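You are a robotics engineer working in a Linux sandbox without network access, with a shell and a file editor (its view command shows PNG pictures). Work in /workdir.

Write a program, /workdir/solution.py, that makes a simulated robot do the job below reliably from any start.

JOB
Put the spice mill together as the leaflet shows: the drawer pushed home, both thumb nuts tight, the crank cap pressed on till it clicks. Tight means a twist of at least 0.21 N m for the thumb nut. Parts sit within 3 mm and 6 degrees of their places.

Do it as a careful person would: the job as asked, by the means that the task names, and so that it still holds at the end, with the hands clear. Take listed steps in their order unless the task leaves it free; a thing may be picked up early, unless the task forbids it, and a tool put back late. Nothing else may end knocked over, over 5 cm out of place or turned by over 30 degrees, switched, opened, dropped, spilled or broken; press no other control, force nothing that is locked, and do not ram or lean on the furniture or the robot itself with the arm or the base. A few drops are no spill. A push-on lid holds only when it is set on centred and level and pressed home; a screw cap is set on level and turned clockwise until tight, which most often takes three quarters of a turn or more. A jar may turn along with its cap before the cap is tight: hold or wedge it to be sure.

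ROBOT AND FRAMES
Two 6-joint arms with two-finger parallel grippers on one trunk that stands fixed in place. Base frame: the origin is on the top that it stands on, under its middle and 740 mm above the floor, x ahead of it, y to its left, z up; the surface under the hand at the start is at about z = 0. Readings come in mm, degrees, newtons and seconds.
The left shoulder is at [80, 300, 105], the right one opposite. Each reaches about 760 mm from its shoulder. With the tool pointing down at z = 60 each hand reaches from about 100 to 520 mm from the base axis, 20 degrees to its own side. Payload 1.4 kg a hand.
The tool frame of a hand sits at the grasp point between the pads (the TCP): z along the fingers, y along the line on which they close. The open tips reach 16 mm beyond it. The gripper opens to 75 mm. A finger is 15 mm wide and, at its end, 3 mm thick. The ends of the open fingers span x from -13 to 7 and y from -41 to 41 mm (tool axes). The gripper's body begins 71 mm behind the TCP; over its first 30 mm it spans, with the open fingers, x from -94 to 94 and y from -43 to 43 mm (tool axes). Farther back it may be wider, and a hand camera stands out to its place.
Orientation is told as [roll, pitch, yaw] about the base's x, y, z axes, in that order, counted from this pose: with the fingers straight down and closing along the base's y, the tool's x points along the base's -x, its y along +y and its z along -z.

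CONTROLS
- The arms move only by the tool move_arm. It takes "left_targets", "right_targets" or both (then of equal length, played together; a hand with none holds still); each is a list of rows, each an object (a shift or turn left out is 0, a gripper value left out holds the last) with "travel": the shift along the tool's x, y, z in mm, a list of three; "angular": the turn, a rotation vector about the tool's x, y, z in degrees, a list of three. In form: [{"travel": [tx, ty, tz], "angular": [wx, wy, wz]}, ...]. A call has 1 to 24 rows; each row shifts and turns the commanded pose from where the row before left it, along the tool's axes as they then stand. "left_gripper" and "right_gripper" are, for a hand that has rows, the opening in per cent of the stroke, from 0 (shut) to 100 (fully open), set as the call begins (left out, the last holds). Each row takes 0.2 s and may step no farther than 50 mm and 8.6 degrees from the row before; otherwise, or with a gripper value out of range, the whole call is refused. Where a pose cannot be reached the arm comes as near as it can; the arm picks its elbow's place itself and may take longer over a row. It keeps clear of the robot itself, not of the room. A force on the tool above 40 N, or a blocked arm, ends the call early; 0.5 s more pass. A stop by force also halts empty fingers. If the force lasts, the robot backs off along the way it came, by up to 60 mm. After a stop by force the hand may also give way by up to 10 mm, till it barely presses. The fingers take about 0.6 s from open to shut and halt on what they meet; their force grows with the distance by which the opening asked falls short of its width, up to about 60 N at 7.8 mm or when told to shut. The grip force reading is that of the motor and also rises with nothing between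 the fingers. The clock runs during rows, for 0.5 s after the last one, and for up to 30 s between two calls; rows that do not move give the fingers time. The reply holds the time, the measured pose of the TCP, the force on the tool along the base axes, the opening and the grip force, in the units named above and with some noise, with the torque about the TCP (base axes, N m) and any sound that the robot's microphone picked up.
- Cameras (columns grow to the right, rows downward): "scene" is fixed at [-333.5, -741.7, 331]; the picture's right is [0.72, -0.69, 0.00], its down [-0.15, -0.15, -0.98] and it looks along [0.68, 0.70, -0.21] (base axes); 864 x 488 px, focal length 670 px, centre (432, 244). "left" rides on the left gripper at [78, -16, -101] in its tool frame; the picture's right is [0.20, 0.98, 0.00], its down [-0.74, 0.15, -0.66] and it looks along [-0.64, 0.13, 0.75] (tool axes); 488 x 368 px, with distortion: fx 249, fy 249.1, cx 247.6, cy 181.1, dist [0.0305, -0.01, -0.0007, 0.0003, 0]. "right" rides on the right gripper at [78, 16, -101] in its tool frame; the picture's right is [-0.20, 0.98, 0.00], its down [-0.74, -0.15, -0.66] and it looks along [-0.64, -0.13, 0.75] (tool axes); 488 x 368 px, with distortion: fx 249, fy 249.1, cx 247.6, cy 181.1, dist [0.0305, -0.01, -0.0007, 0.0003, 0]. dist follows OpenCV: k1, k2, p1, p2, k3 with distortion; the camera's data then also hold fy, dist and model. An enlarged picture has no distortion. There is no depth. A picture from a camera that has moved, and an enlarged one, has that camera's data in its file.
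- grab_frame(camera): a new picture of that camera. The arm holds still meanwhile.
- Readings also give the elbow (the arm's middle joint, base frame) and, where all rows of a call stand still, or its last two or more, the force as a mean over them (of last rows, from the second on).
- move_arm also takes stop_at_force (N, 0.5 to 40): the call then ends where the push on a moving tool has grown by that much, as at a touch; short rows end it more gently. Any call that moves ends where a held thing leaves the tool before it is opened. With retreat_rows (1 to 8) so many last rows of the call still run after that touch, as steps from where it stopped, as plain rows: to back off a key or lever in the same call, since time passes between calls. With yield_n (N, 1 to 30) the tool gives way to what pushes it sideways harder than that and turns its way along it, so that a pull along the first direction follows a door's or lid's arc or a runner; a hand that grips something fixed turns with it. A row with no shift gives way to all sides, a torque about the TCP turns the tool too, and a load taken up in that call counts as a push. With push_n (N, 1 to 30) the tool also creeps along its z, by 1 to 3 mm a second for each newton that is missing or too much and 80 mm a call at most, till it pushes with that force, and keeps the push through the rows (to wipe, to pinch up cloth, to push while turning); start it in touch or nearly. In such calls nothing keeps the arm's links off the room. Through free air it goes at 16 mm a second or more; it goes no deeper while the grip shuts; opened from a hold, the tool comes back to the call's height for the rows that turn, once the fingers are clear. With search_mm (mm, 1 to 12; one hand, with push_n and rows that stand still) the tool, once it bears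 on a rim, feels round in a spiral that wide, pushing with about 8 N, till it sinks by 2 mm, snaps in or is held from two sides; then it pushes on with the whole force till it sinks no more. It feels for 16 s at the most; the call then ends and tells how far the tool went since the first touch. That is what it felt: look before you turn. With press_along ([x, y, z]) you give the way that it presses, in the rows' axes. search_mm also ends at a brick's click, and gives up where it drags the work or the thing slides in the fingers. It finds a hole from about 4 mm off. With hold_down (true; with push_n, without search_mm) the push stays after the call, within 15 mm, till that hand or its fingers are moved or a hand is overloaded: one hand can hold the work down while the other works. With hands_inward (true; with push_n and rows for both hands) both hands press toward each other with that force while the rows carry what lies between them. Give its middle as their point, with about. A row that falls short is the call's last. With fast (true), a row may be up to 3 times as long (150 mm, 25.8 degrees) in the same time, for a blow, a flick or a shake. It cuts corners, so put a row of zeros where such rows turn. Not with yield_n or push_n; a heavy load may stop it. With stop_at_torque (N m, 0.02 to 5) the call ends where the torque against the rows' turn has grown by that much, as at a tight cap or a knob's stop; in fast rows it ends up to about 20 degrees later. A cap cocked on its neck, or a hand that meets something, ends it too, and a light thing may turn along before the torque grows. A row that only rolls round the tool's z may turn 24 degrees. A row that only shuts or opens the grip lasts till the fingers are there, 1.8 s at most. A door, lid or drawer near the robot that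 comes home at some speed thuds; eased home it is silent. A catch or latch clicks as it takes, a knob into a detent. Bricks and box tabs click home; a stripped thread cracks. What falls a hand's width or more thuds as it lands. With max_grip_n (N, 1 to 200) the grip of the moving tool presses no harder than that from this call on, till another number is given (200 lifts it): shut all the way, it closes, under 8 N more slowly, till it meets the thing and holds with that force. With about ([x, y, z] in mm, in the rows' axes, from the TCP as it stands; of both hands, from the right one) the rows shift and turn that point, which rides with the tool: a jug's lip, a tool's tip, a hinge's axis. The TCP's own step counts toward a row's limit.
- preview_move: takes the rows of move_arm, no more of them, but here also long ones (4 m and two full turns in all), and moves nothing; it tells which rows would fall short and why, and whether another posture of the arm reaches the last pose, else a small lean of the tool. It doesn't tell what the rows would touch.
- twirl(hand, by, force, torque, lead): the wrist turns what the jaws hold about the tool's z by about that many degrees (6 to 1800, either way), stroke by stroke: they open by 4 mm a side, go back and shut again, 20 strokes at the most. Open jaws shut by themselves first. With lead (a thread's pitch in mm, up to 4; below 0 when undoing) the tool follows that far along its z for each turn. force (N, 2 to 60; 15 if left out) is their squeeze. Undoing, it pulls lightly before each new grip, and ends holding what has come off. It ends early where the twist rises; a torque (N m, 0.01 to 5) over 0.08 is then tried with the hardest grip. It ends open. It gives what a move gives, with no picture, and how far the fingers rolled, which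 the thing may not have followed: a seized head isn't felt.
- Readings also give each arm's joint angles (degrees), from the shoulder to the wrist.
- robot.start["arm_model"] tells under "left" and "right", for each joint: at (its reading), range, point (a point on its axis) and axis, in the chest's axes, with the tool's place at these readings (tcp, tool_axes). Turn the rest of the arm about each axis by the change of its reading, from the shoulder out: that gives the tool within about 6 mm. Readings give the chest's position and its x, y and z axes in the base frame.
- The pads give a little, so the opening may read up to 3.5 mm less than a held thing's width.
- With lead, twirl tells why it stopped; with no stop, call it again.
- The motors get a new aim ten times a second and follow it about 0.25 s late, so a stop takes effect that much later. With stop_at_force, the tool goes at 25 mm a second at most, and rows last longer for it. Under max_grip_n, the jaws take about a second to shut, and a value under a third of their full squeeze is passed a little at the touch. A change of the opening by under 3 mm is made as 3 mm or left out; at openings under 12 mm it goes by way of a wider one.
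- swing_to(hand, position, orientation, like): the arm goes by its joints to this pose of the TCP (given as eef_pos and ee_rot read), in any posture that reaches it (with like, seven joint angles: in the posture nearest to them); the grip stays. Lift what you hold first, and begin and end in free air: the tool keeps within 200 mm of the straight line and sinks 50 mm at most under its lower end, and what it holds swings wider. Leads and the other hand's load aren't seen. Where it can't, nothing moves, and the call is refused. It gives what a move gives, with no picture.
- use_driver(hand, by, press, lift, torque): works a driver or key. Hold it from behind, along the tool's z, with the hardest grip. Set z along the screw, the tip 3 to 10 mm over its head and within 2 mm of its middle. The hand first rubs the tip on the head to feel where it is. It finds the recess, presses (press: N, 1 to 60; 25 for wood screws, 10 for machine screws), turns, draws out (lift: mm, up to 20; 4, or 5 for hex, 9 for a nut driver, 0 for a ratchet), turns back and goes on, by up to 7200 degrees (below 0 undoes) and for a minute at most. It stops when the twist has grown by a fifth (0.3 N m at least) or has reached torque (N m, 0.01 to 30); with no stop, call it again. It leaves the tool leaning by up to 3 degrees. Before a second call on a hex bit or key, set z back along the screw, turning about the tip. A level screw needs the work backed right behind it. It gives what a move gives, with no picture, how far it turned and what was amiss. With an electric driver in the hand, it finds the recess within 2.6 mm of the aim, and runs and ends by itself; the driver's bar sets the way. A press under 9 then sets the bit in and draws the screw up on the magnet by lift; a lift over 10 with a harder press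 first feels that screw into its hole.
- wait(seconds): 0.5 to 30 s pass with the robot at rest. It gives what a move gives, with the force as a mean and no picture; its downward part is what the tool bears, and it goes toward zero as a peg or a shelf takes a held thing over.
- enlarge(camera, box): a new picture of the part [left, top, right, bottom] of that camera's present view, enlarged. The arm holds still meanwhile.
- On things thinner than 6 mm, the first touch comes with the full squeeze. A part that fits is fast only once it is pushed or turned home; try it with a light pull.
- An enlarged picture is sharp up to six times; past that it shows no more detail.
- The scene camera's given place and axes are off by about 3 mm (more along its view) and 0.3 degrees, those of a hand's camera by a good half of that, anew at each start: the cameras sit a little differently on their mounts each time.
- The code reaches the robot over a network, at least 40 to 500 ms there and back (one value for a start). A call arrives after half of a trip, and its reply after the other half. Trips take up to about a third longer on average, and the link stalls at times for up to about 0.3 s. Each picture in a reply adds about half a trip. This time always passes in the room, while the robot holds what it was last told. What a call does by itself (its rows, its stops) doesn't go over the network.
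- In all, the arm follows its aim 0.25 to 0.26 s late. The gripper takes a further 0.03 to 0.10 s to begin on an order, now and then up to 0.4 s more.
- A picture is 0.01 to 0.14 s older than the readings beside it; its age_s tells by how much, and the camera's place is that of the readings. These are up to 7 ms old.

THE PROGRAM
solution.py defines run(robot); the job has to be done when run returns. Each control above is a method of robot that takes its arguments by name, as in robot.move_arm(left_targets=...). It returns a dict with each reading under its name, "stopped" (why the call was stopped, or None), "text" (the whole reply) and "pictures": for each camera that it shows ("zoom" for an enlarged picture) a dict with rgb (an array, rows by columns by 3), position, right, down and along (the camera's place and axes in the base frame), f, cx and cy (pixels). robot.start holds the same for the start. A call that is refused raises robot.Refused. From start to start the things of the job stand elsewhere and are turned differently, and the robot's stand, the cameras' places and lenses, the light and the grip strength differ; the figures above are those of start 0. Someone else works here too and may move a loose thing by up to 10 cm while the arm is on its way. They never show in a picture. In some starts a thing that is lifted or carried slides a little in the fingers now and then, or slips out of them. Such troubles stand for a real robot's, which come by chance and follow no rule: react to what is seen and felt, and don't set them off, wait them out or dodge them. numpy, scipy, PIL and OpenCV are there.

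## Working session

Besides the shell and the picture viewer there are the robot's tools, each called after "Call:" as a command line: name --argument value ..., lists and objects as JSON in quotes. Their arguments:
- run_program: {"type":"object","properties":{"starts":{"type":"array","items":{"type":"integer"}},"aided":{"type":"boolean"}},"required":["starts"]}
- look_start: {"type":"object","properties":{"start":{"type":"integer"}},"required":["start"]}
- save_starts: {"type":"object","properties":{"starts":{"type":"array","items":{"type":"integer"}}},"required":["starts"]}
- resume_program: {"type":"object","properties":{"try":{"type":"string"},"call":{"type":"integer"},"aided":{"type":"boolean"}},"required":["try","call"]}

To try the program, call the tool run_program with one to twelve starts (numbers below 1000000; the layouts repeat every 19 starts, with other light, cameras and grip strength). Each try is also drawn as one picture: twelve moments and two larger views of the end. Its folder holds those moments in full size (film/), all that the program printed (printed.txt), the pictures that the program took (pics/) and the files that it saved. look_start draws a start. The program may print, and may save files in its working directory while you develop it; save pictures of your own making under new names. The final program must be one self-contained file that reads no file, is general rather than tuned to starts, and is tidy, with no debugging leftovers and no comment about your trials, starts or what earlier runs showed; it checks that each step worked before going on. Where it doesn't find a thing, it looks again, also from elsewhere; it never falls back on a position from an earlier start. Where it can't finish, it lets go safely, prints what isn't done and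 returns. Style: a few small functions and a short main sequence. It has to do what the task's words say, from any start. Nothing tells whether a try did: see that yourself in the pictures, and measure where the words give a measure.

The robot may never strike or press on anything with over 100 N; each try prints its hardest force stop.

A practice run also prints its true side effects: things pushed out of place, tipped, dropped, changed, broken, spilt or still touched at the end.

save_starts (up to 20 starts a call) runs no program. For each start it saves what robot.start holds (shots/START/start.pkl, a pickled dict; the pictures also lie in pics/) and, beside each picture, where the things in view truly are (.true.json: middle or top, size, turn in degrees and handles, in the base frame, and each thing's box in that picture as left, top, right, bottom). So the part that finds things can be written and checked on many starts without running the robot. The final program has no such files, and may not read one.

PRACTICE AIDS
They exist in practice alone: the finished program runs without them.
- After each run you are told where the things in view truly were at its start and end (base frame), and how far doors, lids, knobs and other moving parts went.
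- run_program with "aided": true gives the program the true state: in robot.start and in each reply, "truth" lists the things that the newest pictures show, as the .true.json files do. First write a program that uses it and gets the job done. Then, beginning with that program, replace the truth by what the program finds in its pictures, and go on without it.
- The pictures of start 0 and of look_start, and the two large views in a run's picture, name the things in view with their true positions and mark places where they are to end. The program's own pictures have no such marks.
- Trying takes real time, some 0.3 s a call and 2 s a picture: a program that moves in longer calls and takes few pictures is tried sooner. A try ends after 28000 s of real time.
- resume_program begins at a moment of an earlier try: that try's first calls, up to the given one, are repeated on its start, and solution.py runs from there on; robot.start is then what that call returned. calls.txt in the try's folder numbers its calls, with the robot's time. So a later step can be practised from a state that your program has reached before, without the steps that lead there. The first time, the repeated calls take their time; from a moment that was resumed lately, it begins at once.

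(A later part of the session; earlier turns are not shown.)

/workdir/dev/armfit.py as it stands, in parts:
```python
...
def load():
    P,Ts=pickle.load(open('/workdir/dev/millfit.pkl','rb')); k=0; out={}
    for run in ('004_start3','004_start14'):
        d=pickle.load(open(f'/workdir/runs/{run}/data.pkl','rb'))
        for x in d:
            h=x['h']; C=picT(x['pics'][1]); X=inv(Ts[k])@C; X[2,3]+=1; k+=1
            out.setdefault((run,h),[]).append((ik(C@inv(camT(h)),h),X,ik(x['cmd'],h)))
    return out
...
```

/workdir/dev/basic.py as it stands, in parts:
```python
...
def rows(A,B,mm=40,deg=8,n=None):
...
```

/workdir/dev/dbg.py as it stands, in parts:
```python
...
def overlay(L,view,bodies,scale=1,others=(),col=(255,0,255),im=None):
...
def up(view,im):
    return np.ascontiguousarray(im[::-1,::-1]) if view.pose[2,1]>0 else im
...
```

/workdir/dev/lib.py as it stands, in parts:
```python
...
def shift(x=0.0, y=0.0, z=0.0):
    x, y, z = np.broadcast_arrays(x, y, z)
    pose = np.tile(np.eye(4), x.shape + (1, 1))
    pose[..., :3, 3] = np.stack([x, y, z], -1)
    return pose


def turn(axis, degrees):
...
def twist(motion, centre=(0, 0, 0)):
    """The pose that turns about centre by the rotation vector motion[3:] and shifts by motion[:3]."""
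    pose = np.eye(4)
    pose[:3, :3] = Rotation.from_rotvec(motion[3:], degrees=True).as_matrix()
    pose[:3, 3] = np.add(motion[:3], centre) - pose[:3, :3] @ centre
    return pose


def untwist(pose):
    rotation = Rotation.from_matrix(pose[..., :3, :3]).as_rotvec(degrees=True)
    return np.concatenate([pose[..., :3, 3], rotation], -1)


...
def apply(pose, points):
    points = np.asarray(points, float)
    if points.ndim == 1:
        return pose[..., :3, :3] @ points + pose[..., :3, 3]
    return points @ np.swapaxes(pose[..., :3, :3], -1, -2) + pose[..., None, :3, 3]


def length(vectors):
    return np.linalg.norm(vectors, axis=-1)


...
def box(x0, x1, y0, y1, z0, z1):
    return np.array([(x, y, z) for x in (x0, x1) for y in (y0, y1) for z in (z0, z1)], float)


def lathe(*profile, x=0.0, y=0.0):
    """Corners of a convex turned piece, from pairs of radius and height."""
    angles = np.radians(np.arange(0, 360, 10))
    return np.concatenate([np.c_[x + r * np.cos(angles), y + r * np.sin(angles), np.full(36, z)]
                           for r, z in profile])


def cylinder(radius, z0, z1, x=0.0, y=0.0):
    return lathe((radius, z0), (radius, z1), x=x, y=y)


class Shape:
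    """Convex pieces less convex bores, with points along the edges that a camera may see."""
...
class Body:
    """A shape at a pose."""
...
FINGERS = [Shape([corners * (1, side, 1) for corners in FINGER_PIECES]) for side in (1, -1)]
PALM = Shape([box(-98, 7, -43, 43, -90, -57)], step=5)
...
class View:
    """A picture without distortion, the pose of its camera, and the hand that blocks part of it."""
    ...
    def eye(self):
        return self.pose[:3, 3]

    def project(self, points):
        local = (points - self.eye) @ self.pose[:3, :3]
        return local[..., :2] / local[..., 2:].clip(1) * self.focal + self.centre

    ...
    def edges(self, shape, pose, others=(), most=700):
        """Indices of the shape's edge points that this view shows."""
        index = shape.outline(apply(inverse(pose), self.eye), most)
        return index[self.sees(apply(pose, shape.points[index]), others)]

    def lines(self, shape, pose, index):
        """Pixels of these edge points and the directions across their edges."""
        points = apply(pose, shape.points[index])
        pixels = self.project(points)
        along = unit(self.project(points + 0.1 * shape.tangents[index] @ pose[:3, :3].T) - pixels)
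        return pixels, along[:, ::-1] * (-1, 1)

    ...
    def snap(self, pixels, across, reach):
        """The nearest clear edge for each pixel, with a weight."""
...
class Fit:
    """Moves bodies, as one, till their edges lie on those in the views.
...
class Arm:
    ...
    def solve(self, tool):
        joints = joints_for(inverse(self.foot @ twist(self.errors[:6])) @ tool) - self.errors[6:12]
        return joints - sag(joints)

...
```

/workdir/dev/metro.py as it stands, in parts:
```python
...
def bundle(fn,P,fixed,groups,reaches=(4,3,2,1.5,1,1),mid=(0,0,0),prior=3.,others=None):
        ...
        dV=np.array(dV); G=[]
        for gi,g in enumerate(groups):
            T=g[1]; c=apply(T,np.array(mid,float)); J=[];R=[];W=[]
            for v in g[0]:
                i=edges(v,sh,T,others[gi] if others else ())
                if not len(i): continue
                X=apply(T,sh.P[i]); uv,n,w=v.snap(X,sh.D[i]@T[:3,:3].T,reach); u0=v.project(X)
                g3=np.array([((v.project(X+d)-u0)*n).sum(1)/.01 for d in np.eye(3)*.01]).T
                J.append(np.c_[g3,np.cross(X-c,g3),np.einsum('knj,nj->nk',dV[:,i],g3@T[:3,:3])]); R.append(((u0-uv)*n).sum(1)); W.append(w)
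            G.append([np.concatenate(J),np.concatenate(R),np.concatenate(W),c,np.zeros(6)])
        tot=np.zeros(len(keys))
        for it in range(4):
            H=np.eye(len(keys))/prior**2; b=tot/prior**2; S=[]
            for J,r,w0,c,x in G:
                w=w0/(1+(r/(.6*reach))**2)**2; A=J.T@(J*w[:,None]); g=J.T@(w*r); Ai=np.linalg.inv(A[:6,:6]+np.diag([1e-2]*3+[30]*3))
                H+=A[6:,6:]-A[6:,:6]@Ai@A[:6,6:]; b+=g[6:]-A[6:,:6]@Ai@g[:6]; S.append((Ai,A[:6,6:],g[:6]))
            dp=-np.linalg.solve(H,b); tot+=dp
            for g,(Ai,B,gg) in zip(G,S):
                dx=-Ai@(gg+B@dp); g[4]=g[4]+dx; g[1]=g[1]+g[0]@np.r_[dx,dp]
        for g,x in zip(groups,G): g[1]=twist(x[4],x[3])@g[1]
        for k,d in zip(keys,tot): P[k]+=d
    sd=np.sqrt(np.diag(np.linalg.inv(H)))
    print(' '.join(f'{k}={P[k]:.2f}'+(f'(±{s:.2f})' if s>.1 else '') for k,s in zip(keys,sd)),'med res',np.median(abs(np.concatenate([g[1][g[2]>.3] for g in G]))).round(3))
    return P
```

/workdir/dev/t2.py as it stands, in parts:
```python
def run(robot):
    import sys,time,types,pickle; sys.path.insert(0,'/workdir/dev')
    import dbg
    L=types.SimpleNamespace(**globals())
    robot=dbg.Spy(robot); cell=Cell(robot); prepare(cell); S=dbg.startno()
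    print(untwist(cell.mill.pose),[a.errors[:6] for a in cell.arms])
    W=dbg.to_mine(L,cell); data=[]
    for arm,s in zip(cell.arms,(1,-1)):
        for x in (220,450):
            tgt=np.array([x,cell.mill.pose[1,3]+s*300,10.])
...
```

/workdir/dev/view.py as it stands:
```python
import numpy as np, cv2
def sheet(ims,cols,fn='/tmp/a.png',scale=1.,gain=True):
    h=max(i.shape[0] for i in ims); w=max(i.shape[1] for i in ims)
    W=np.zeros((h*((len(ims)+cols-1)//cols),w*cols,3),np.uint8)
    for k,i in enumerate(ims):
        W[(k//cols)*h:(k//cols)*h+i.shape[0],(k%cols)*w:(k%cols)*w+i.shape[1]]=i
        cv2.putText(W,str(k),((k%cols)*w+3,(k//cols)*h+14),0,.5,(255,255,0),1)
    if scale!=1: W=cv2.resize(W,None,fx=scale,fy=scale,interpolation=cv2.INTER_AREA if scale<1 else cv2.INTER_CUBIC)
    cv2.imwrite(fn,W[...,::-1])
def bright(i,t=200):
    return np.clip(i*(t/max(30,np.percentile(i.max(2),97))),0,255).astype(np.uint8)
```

View /tmp/b.png

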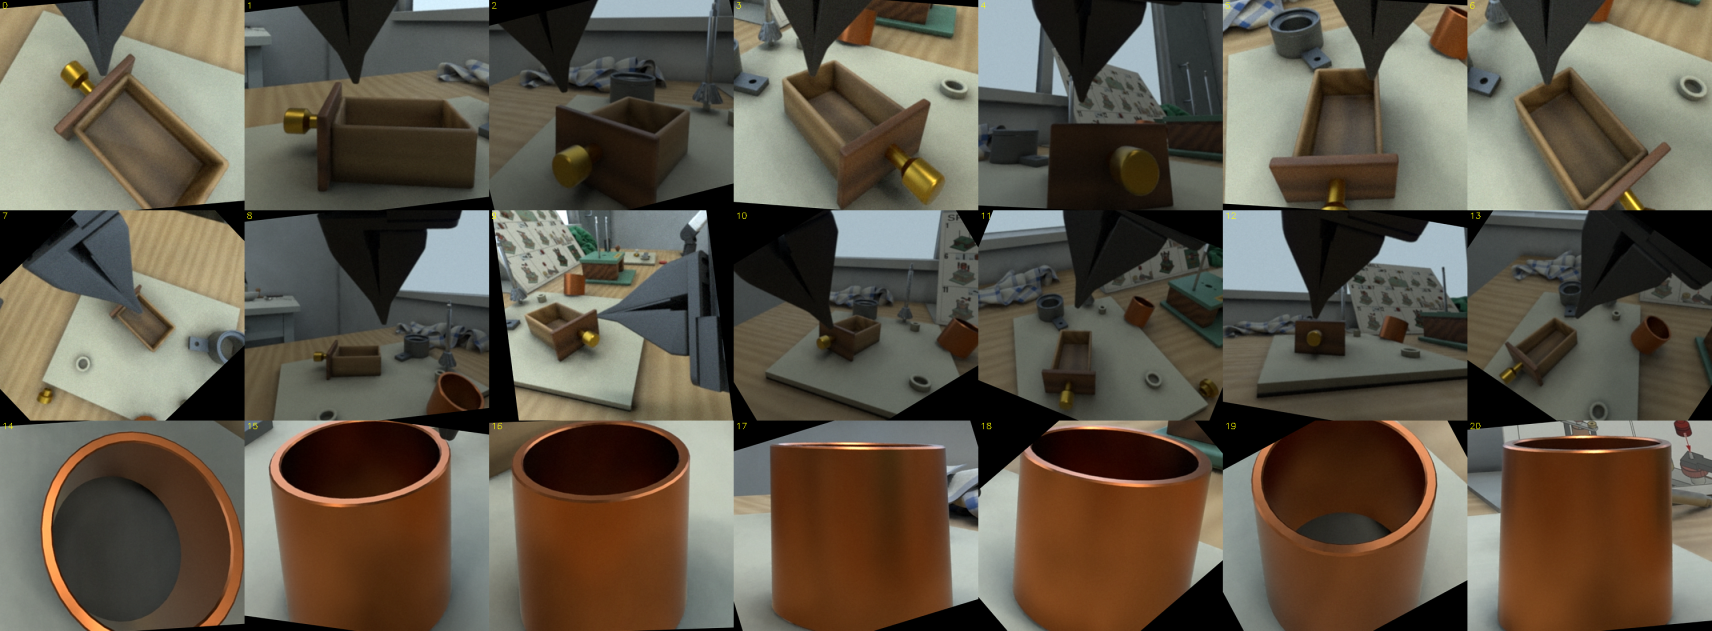

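View /tmp/c.png

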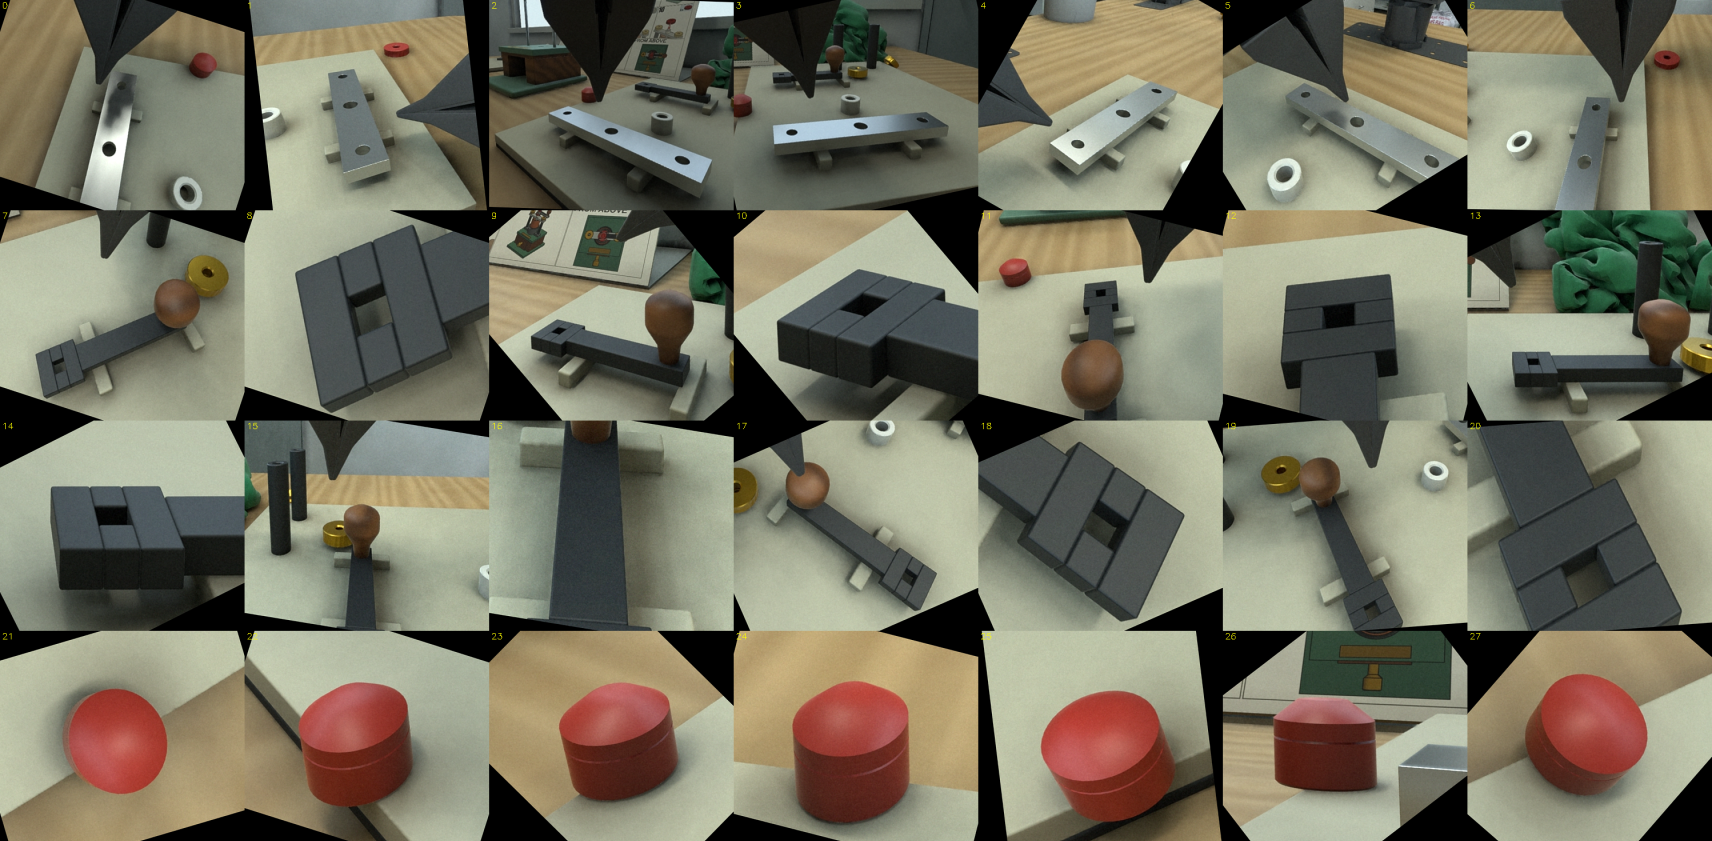

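View /tmp/a.png

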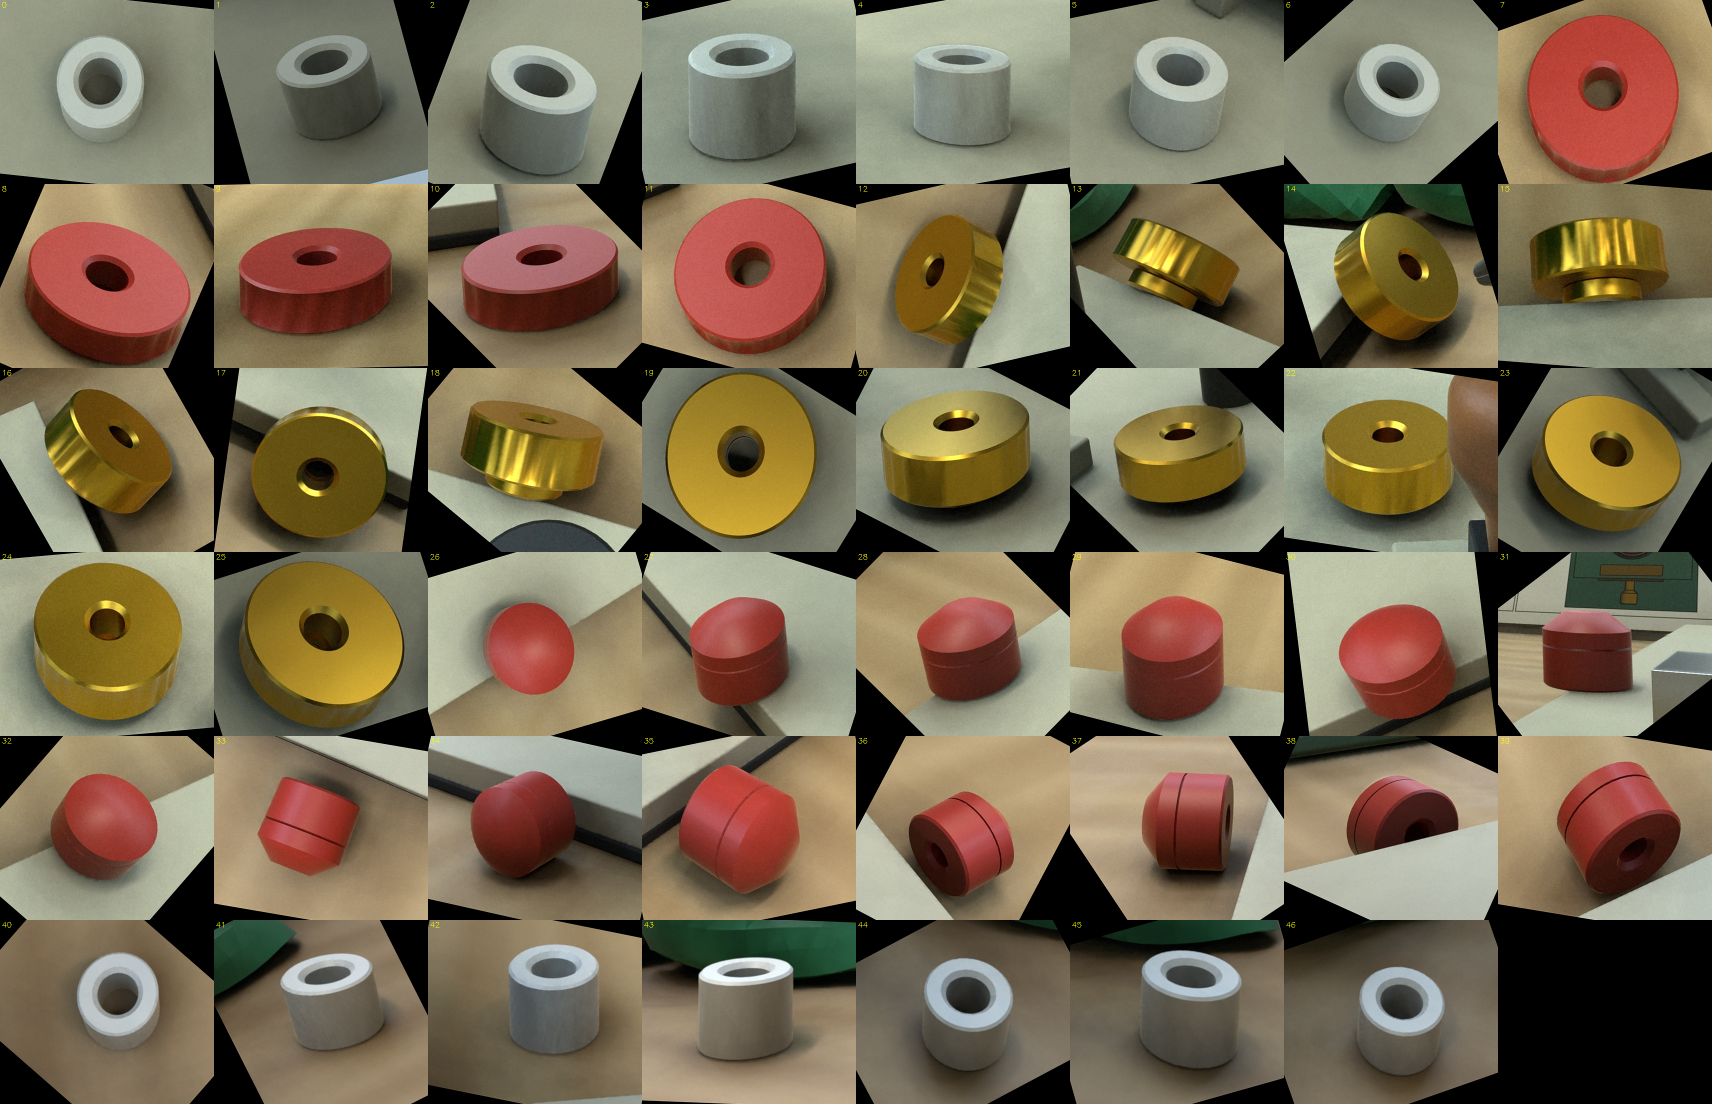

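```bash
cd /workdir; cat > dev/metro2.py <<'E'
import sys; sys.path.insert(0,'/workdir/dev')
from lib import *
import lib as L
from dbg import *
from scipy.spatial import cKDTree
def load(run,name,near=None):
    d=[x for x in pickle.load(open(f'/workdir/runs/{run}/data.pkl','rb')) if name==x['t']['name'] and (near is None or abs(x['t']['centre'][0]-near)<3)]
    vs=[]
    for x in d:
        hand=[Body(s,x['tool']) for s in FINGERS]+[Body(PALM,x['tool'])]
        v=View(x['pic'],x['pose'].copy(),hand); v.pose0=x['pose'].copy(); vs.append(v)
    # views of one stop share a correction
    return vs,d[0]['t']
def bundle(fn,P,fixed,groups,reaches=(14,10,7,5,4,3,2,2,1.5),step=.7,free_after=2):
    P=dict(P); keys=[k for k in P if k not in fixed]; nk=len(keys)
    for it,reach in enumerate(reaches):
        sh=Shape(*fn(P),step=step); dV=[]
        for k in keys:
            s2=Shape(*fn({**P,k:P[k]+.02}),step=step)
            f=lambda s:np.c_[s.points,abs(s.tangents)*3,(s.face_a+s.face_b)*.5]
            dd,j=cKDTree(f(s2)).query(f(sh)); d=(s2.points[j]-sh.points); d-=sh.tangents*(d*sh.tangents).sum(1)[:,None]; d[length(d)>.1]=0; dV.append(d/.02)
        dV=np.array(dV).reshape(nk,-1,3)*(it>=free_after)
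        stops=[]
        for g in groups:
            for v in g[0]:
                if not any(np.allclose(v.pose0[:3,3],s,atol=.5) for s in stops): stops.append(v.pose0[:3,3])
                v.k=[np.allclose(v.pose0[:3,3],s,atol=.5) for s in stops].index(True)
        n=nk+6*len(groups)+6*len(stops); rows=[]; x0=np.zeros(n); pri=np.r_[np.full(nk,1/4.),np.tile([1e-2]*6,len(groups)),np.tile(1/np.array([.7]*3+[.2]*3)**2,len(stops))]
        for gi,g in enumerate(groups):
            T=g[1]; c=apply(T,sh.middle)
            for v in g[0]:
                i=v.edges(sh,T,most=1500)
                if not len(i): continue
                Xw=apply(T,sh.points[i]); uv,nn=v.lines(sh,T,i); tg,w=v.snap(uv,nn,reach)
                g3=np.stack([((v.project(Xw+d)-uv)*nn).sum(1) for d in np.eye(3)/100],1)*100
                J=np.zeros((len(i),n)); J[:,:nk]=np.einsum('knj,nj->nk',dV[:,i],g3@T[:3,:3])
                J[:,nk+6*gi:nk+6*gi+6]=np.c_[g3,np.radians(np.cross(Xw-c,g3))]
                o=nk+6*len(groups)+6*v.k; J[:,o:o+6]=-np.c_[g3,np.radians(np.cross(Xw-v.eye,g3))]
                x0[o:o+6]=getattr(v,'x',np.zeros(6))
                rows.append((J,((uv-tg)*nn).sum(1),w))
        J,r,w0=(np.concatenate(c) for c in zip(*rows)); x=np.zeros(n)
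        for _ in range(5):
            w=w0/(1+(r/(.6*reach))**2)**2/6
            H=J.T@(J*w[:,None])+np.diag(pri); dx=-np.linalg.solve(H,J.T@(w*r)+pri*(x+x0)); x+=dx; r=r+J@dx
        for k,d in zip(keys,x): P[k]+=d
        for gi,g in enumerate(groups):
            g[1]=twist(x[nk+6*gi:nk+6*gi+6],apply(g[1],sh.middle))@g[1]
            for v in g[0]:
                o=nk+6*len(groups)+6*v.k; v.x=x0[o:o+6]+x[o:o+6]; v.pose=twist(v.x,v.pose0[:3,3])@v.pose0
    sd=np.sqrt(np.diag(np.linalg.inv(H)))
    print(' '.join(f'{k}={P[k]:.2f}'+(f'(±{s:.2f})' if s>.12 else '') for k,s in zip(keys,sd)),'| med res',np.median(abs(r[w0>.3])).round(2),'view corr',np.std([v.x for g in groups for v in g[0]],0))
    sh=Shape(*fn(P),step=step)
    return P,sh
def seed(shape,vs,t,cands):
    best=[]
    for R in cands:
        T=shift(*t['centre'])@R@shift(*-shape.middle)
        f=Fit(vs[:7:2] if len(vs)<9 else vs[::len(vs)//4],[Body(shape,T)],np.array(t['centre']),[3]*3+[12]*3,(20,14,9,6,4))
        best.append((f.score,f.motion@T))
    return max(best,key=lambda b:b[0])[1]
def show(sh,groups,fn='/tmp/a.png',n=8,cols=4):
    al=[(v,g[1]) for g in groups for v in g[0]]
    al=[al[int(i)] for i in np.linspace(0,len(al)-1,n)]
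    return [up(v,overlay(L,v,[Body(sh,T)],col=(0,255,255))) for v,T in al]
def bev(r,z0,z1,c,**k): return lathe((r-c,z0),(r,z0+c),(r,z1-c),(r-c,z1),**k)
def lying(t): return [turn(Z,t['yaw']+a)@turn(X,t['tilt']) for a in range(0,360,30)]
E
cat > /tmp/m.py <<'E'
import sys; sys.path.insert(0,'/workdir/dev')
from metro2 import *
ims=[]
def job(name,fn,P,fixed,runs,n=3):
    sh=Shape(*fn(P)); G=[]
    for r in runs:
        vs,t=load(r[0],name,r[1]) if isinstance(r,tuple) else load(r,name)
        G.append([vs,seed(sh,vs,t,lying(t) if 5<t['tilt']<175 else [turn(X,t['tilt'])])])
    print(name,end=': '); P,sh=bundle(fn,P,fixed,G); ims.extend(show(sh,G,n=n))
    print('   centre - truth',[apply(g[1],sh.middle) for g in G])
job('brass bush',lambda p:([lathe((p['r0']-p['c0'],0),(p['r0'],p['c0']),(p['r0'],p['h0'])),bev(p['r1'],p['h0'],p['h'],p['c'])],[cylinder(p['b'],0,p['h']),lathe((p['b'],p['h']-p['k']),(p['b']+p['k'],p['h']))]),dict(r0=6.5,c0=.5,h0=8,r1=12,h=17,c=.5,b=4,k=1),[],['012_start15','010_start8','010_start13'])
tube=lambda p:([bev(p['r'],0,p['h'],p['c'])],[cylinder(p['b'],0,p['h']),lathe((p['b'],p['h']-p['k']),(p['b']+p['k'],p['h']))])
job('white spacer',tube,dict(r=9,h=14,c=.5,b=4.5,k=1),[],['012_start4','011_start9'])
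job('red grind ring',tube,dict(r=17,h=9,c=.5,b=4.5,k=1),[],['012_start4','011_start12'])
job('black pillar',tube,dict(r=8,h=72,c=.5,b=3.5,k=1),[],['012_start4'],n=2)
job('copper hopper',lambda p:([bev(p['r'],0,p['h'],p['c'])],[cylinder(p['b'],0,p['h'])]),dict(r=25.5,h=48,c=.5,b=22),[],['011_start11'],n=2)
job('thumb nut',lambda p:([bev(p['r0'],0,p['h0'],p['c']),bev(p['r1'],p['h0'],p['h'],p['c'])],[cylinder(p['b'],0,p['h']),lathe((p['b'],p['h']-p['k']),(p['b']+p['k'],p['h']))]),dict(r0=7.5,h0=4,r1=14,h=14,c=.5,b=3.2,k=1),[],[('012_start4',495),('012_start4',427)])
job('red crank cap',lambda p:([lathe((p['r']-p['c'],0),(p['r'],p['c']),(p['r'],p['h1']),(p['r2'],p['h']))],[cylinder(p['b'],0,9),lathe((p['b']+p['k'],0),(p['b'],p['k']))]),dict(r=10,c=.5,h1=13,r2=5.5,h=17,b=2.8,k=1),[],['012_start4','010_start13'],n=4)
sheet(ims,5,'/tmp/a.png',.75)
E
time python3 /tmp/m.py
```

```text
brass bush: r0=6.49 c0=0.00 h0=7.99 r1=11.98 h=16.99 c=0.51 b=4.33 k=1.22 | med res 0.4 view corr [0.38 0.73 0.24 0.08 0.07 0.08]
   centre - truth [array([245.7 , 277.67,  12.94]), array([210.32, -35.59,   8.88]), array([184.3 , 105.14,   9.78])]
white spacer: r=9.09 h=14.12 c=0.53 b=4.55 k=1.04 | med res 0.22 view corr [0.57 0.43 0.27 0.06 0.13 0.1 ]
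   centre - truth [array([ 326.5 , -274.38,   18.54]), array([ 511.16, -649.82,    8.81])]
red grind ring: r=17.13 h=9.07 c=0.51 b=4.56 k=1.03 | med res 0.65 view corr [0.51 0.55 0.2  0.09 0.09 0.08]
   centre - truth [array([ 196.14, -418.32,    4.66]), array([ 230.61, -295.95,   15.23])]
black pillar: r=7.93 h=72.11(±0.19) c=-0.02 b=3.55 k=0.73 | med res 0.26 view corr [0.37 0.54 0.33 0.08 0.08 0.11]
   centre - truth [array([ 474.07, -310.19,   47.07])]
copper hopper: r=25.10 h=47.56(±0.13) c=0.45 b=22.01 | med res 0.47 view corr [0.37 0.33 0.37 0.26 0.12 0.07]
   centre - truth [array([372.22, 299.98,  36.8 ])]
thumb nut: r0=8.04 h0=3.97 r1=14.02 h=13.98 c=0.49 b=3.34 k=1.03 | med res 0.33 view corr [0.52 0.43 0.27 0.08 0.1  0.07]
   centre - truth [array([ 496.01, -420.22,   12.16]), array([ 427.7 , -325.66,   18.77])]
red crank cap: r=10.03 c=0.52 h1=13.07 r2=5.12 h=17.05 b=2.95 k=1.03 | med res 0.29 view corr [0.41 0.52 0.2  0.1  0.09 0.08]
   centre - truth [array([ 341.92, -171.12,   19.84]), array([ 364.44, -276.02,   10.02])]
real	0m22.984s
user	0m37.143s
sys	0m0.324s
```

View /tmp/a.png

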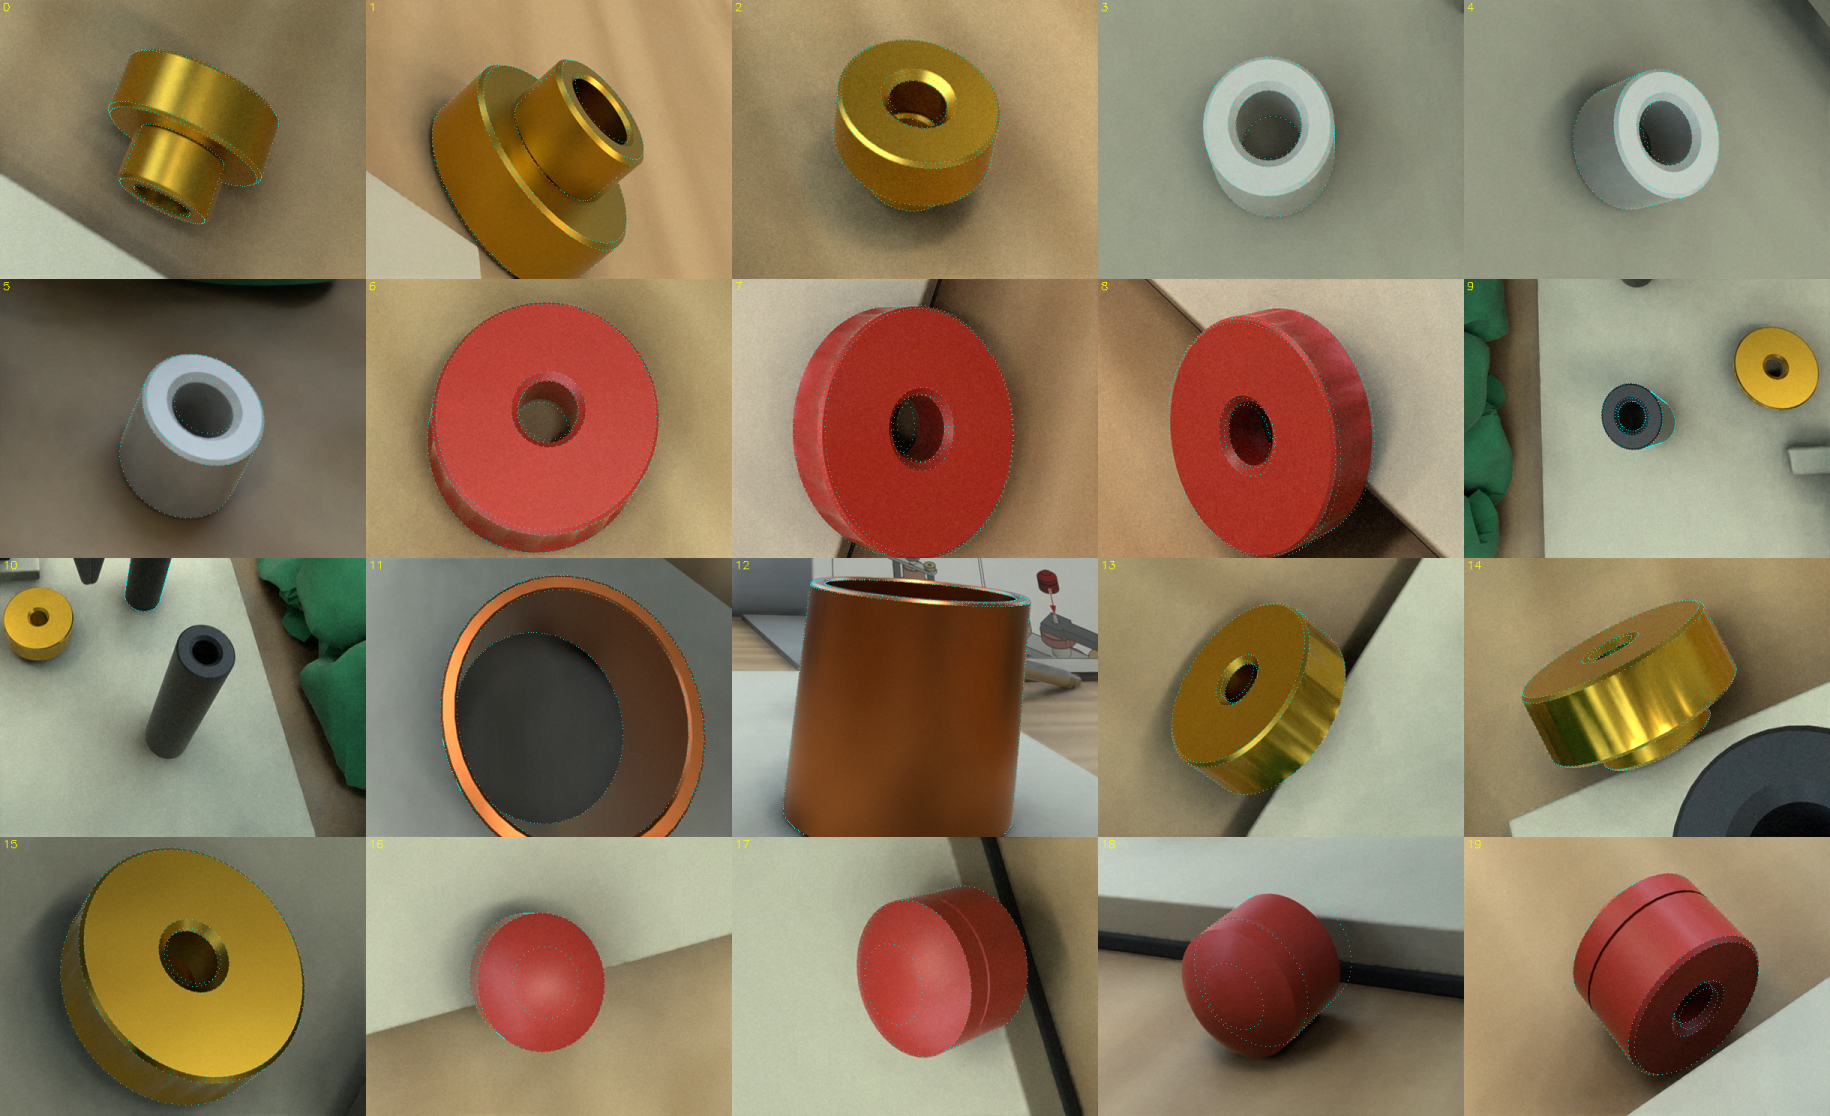

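```bash
cd /workdir; cat > /tmp/m.py <<'E'
import sys; sys.path.insert(0,'/workdir/dev')
from metro2 import *
ims=[]
def job(name,fn,P,fixed,runs,n=3,yaws=(0,),**k):
    sh=Shape(*fn(P)); G=[]
    for r in runs:
        vs,t=load(r[0],name,r[1]) if isinstance(r,tuple) else load(r,name)
        G.append([vs,seed(sh,vs,t,[turn(Z,a)@turn(X,t['tilt'])@turn(Z,t['yaw']-a+y) for a in (range(0,360,30) if t['tilt']>5 else [0]) for y in yaws])])
    print(name,end=': '); P,sh=bundle(fn,P,fixed,G,**k); ims.extend(show(sh,G,n=n))
    print('   centre',[apply(g[1],sh.middle) for g in G],[untwist(g[1])[3:] for g in G])
job('burr shaft',lambda p:([lathe((p['r0']-p['c0'],0),(p['r0'],p['k0']),(p['r0'],p['z1'])),lathe((p['r1'],p['z1']),(p['r2'],p['z2'])),cylinder(p['r'],p['z2'],p['z3']),np.r_[box(-p['s'],p['s'],-p['s'],p['s'],p['z3'],p['z4']),box(-p['s2'],p['s2'],-p['s2'],p['s2'],p['z3'],p['z5'])],lathe((p['r5'],p['z5']),(p['r5'],p['z6']),(p['r6'],p['h']))],[]),
  dict(r0=3.8,c0=1.2,k0=2,z1=16,r1=16,r2=7,z2=40,r=4,z3=114,s=2.8,z4=121.5,s2=2.2,z5=123,r5=2.5,z6=130,r6=1.6,h=132),['h'],['012_start15','011_start11'],n=8,yaws=(0,45))
job('ring burr',lambda p:([bev(p['r'],0,p['h'],.5),box(-p['l'],p['l'],-p['w'],p['w'],p['z0'],p['z1'])],[cylinder(p['b'],0,p['h']),cylinder(p['b2'],p['z2'],p['h']),cylinder(p['hb'],p['z0'],p['z1'],x=p['x']),cylinder(p['hb'],p['z0'],p['z1'],x=-p['x'])]),dict(r=29,h=38,l=60,w=11,z0=0.01,z1=8,b=19,b2=26,z2=33,hb=3.5,x=48),[],['012_start15','010_start8','011_start12'],n=5,step=1.)
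job('bridge bar',lambda p:([box(-p['l'],p['l'],-p['w'],p['w'],0,p['h'])],[cylinder(p['b'],0,p['h']),cylinder(p['hb'],0,p['h'],x=p['x']),cylinder(p['hb'],0,p['h'],x=-p['x'])]),dict(l=60,w=11,h=8,b=4.5,hb=3.5,x=48),[],['012_start4'],n=2)
job('mill crank',lambda p:([box(-p['a'],p['a'],-p['w'],p['w'],0,p['h']),box(p['a'],p['l'],-p['w2'],p['w2'],p['z0'],p['z1']),lathe((p['r0'],p['z1']),(p['r0'],p['z2']),x=p['x']),lathe((p['r0'],p['z2']),(p['r1'],p['z3']),(p['r2'],p['z4']),(p['r3'],p['z5']),(p['r4'],42),x=p['x'])],[box(-p['s'],p['s'],-p['s'],p['s'],0,p['h'])]),dict(a=11,w=12,h=10,l=76,w2=8,z0=1,z1=9,r0=6,z2=16,x=70,r1=10,z3=25,r2=11,z4=33,r3=9,z5=39.5,r4=4,s=3.3),[],['012_start4'],n=5,yaws=(0,180))
job('spice drawer',lambda p:([box(-p['w'],p['w'],0,p['l'],p['z0'],p['h']),box(-p['W'],p['W'],-p['t'],0,p['z1'],p['H']),(cylinder(p['r0'],p['t'],p['k0'],y=p['zk'])@turn(X,90)[:3,:3].T),(cylinder(p['r1'],p['k0'],p['k1'],y=p['zk'])@turn(X,90)[:3,:3].T)],[box(-p['wi'],p['wi'],p['y0'],p['y1'],p['zi'],p['h'])]),dict(w=28,l=84,z0=0,h=36,W=36,t=6,z1=0.01,H=46,r0=5,k0=20,r1=9,k1=38,zk=26,wi=24,y0=4,y1=80,zi=4),['z0'],['012_start15'],n=5,yaws=(0,180),step=1.)
sheet(ims,5,'/tmp/a.png',.75)
E
time python3 /tmp/m.py
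```

```text
burr shaft: r0=3.97 c0=1.27(±0.18) k0=1.65(±0.21) z1=13.91(±0.13) r1=16.09 r2=6.61 z2=35.58(±0.12) r=3.99 z3=115.44 s=2.84 z4=121.74(±1.96) s2=2.84 z5=122.05 r5=2.42 z6=130.66 r6=1.48 | med res 0.56 view corr [0.32 0.56 0.33 0.14 0.07 0.06]
   centre [array([507.83, 352.92,  78.76]), array([507.47, 201.88,  16.15])] [array([  -0.28,    0.18, -161.66]), array([  1.78, 117.  , -80.97])]
ring burr: r=29.01 h=37.17 l=60.26 w=10.94 z0=0.35 z1=7.79 b=19.76 b2=26.06 z2=33.24 hb=3.77 x=48.25 | med res 0.58 view corr [0.37 0.36 0.38 0.1  0.11 0.07]
   centre [array([511.34, 442.77,  30.38]), array([484.27, 241.33,  27.27]), array([495.84, 487.71,  28.82])] [array([-0.04,  0.33,  9.98]), array([  -5.07,  -24.4 , -155.55]), array([-17.42,   3.92,  18.66])]
bridge bar: l=60.66(±0.16) w=11.18 h=7.94 b=4.57 hb=3.53 x=48.53(±0.16) | med res 0.18 view corr [0.54 0.63 0.31 0.05 0.13 0.06]
   centre [array([ 273.93, -259.64,   23.21])] [array([  0.08,   0.05, -89.97])]
mill crank: a=10.75 w=10.88 h=7.68 l=77.32(±0.25) w2=6.92 z0=0.10 z1=7.68 r0=5.05 z2=14.54(±0.21) x=68.89(±0.18) r1=11.67 z3=25.72(±0.31) r2=11.85 z4=34.64(±0.49) r3=10.74 z5=37.75(±0.17) r4=3.80(±0.41) s=3.30 | med res 0.37 view corr [0.5  0.51 0.23 0.08 0.11 0.23]
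   centre [array([ 408.5 , -250.6 ,   41.16])] [array([ -0.19,   0.38, -90.01])]
spice drawer: w=28.03 l=83.31(±0.27) h=34.78(±0.19) W=35.61 t=5.52 z1=-0.62(±0.24) H=44.78(±0.24) r0=4.67(±0.12) k0=21.88(±0.14) r1=8.68 k1=35.33(±0.18) zk=25.40(±0.23) wi=24.22 y0=4.21 y1=83.29(±0.27) zi=2.80(±0.31) | med res 0.46 view corr [0.28 0.3  0.27 0.09 0.06 0.04]
   centre [array([348.65, 449.67,  35.37])] [array([  -0.17,    0.3 , -116.69])]
real	0m35.769s
user	0m58.098s
sys	0m0.614s
```

View /tmp/a.png

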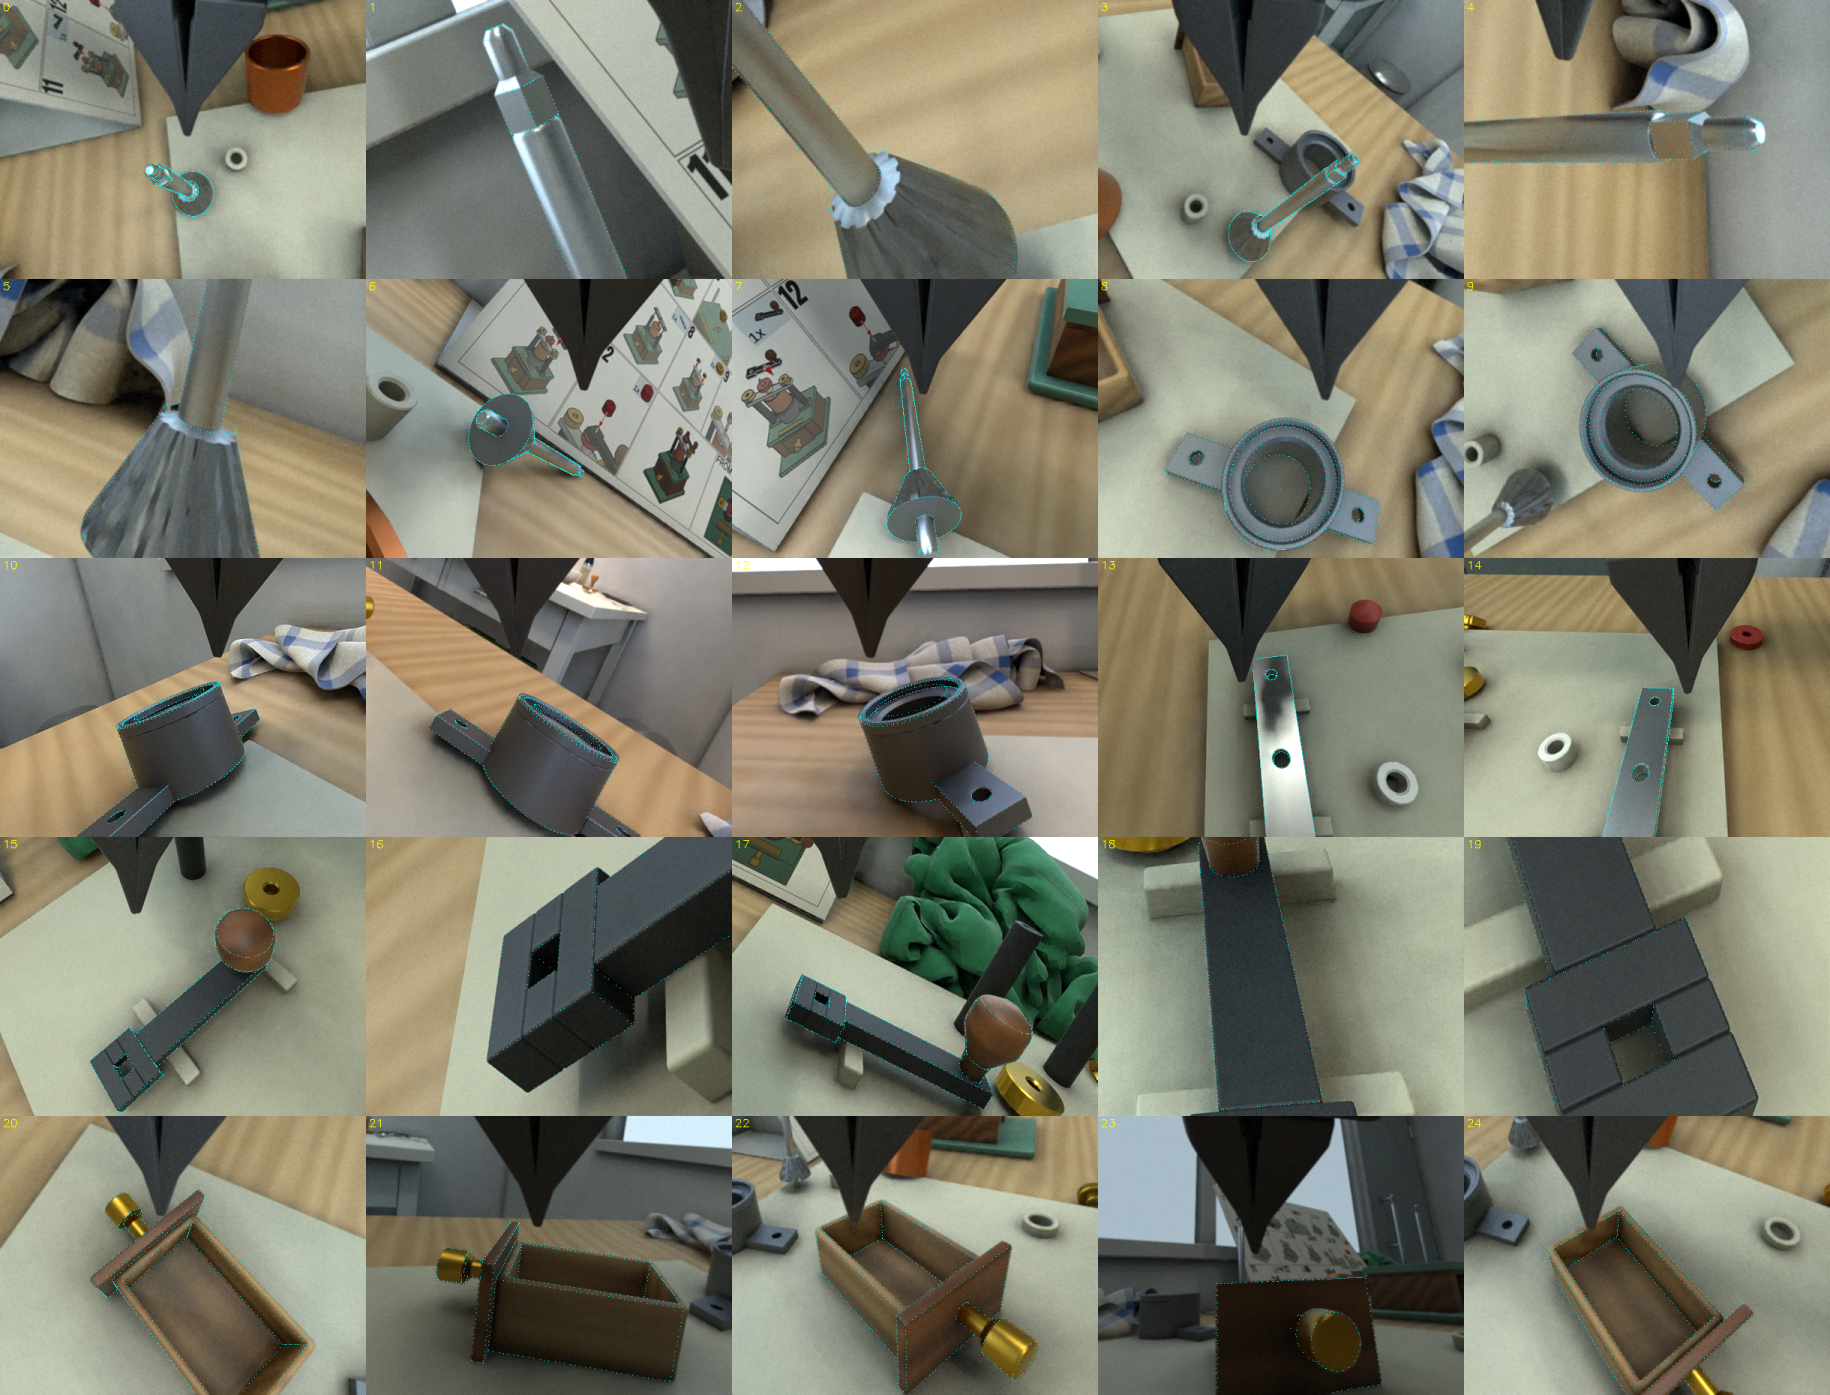

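```bash
cd /workdir; cat > /tmp/m.py <<'E'
import sys; sys.path.insert(0,'/workdir/dev')
from metro2 import *
ims=[]
def tv(v,T,z):
    g=np.stack(np.meshgrid(np.arange(170,-170,-.8),np.arange(150,-150,-.8),indexing='ij'),-1); P=apply(T,np.dstack([g,np.full(g.shape[:2],z)]).reshape(-1,3)).reshape(*g.shape[:2],3)
    im=cv2.remap(bright(v.rgb),v.project(P).astype(np.float32),None,1)
    for k in range(-150,151,50):
        im[int((170-k)/.8),::3]=(255,0,0); 
        if abs(k)<150: im[::3,int((150-k)/.8)]=(255,0,0)
    return im
vs,t=load('012_start15','cream burr board'); T=shift(*t['centre'][:2])@turn(Z,t['yaw']+90)
ims+=[tv(vs[0],T,20),tv(vs[4],T,28)]
vs,t=load('012_start4','bridge bar'); T=shift(373,-290); ims+=[tv(vs[0],T,20)]
vs,t=load('012_start4','mill crank'); ims+=[tv(vs[0],T,20)]
sheet(ims,4,'/tmp/a.png',1.1)
E
time python3 /tmp/m.py
```

```text
real	0m1.110s
user	0m1.503s
sys	0m0.204s
```

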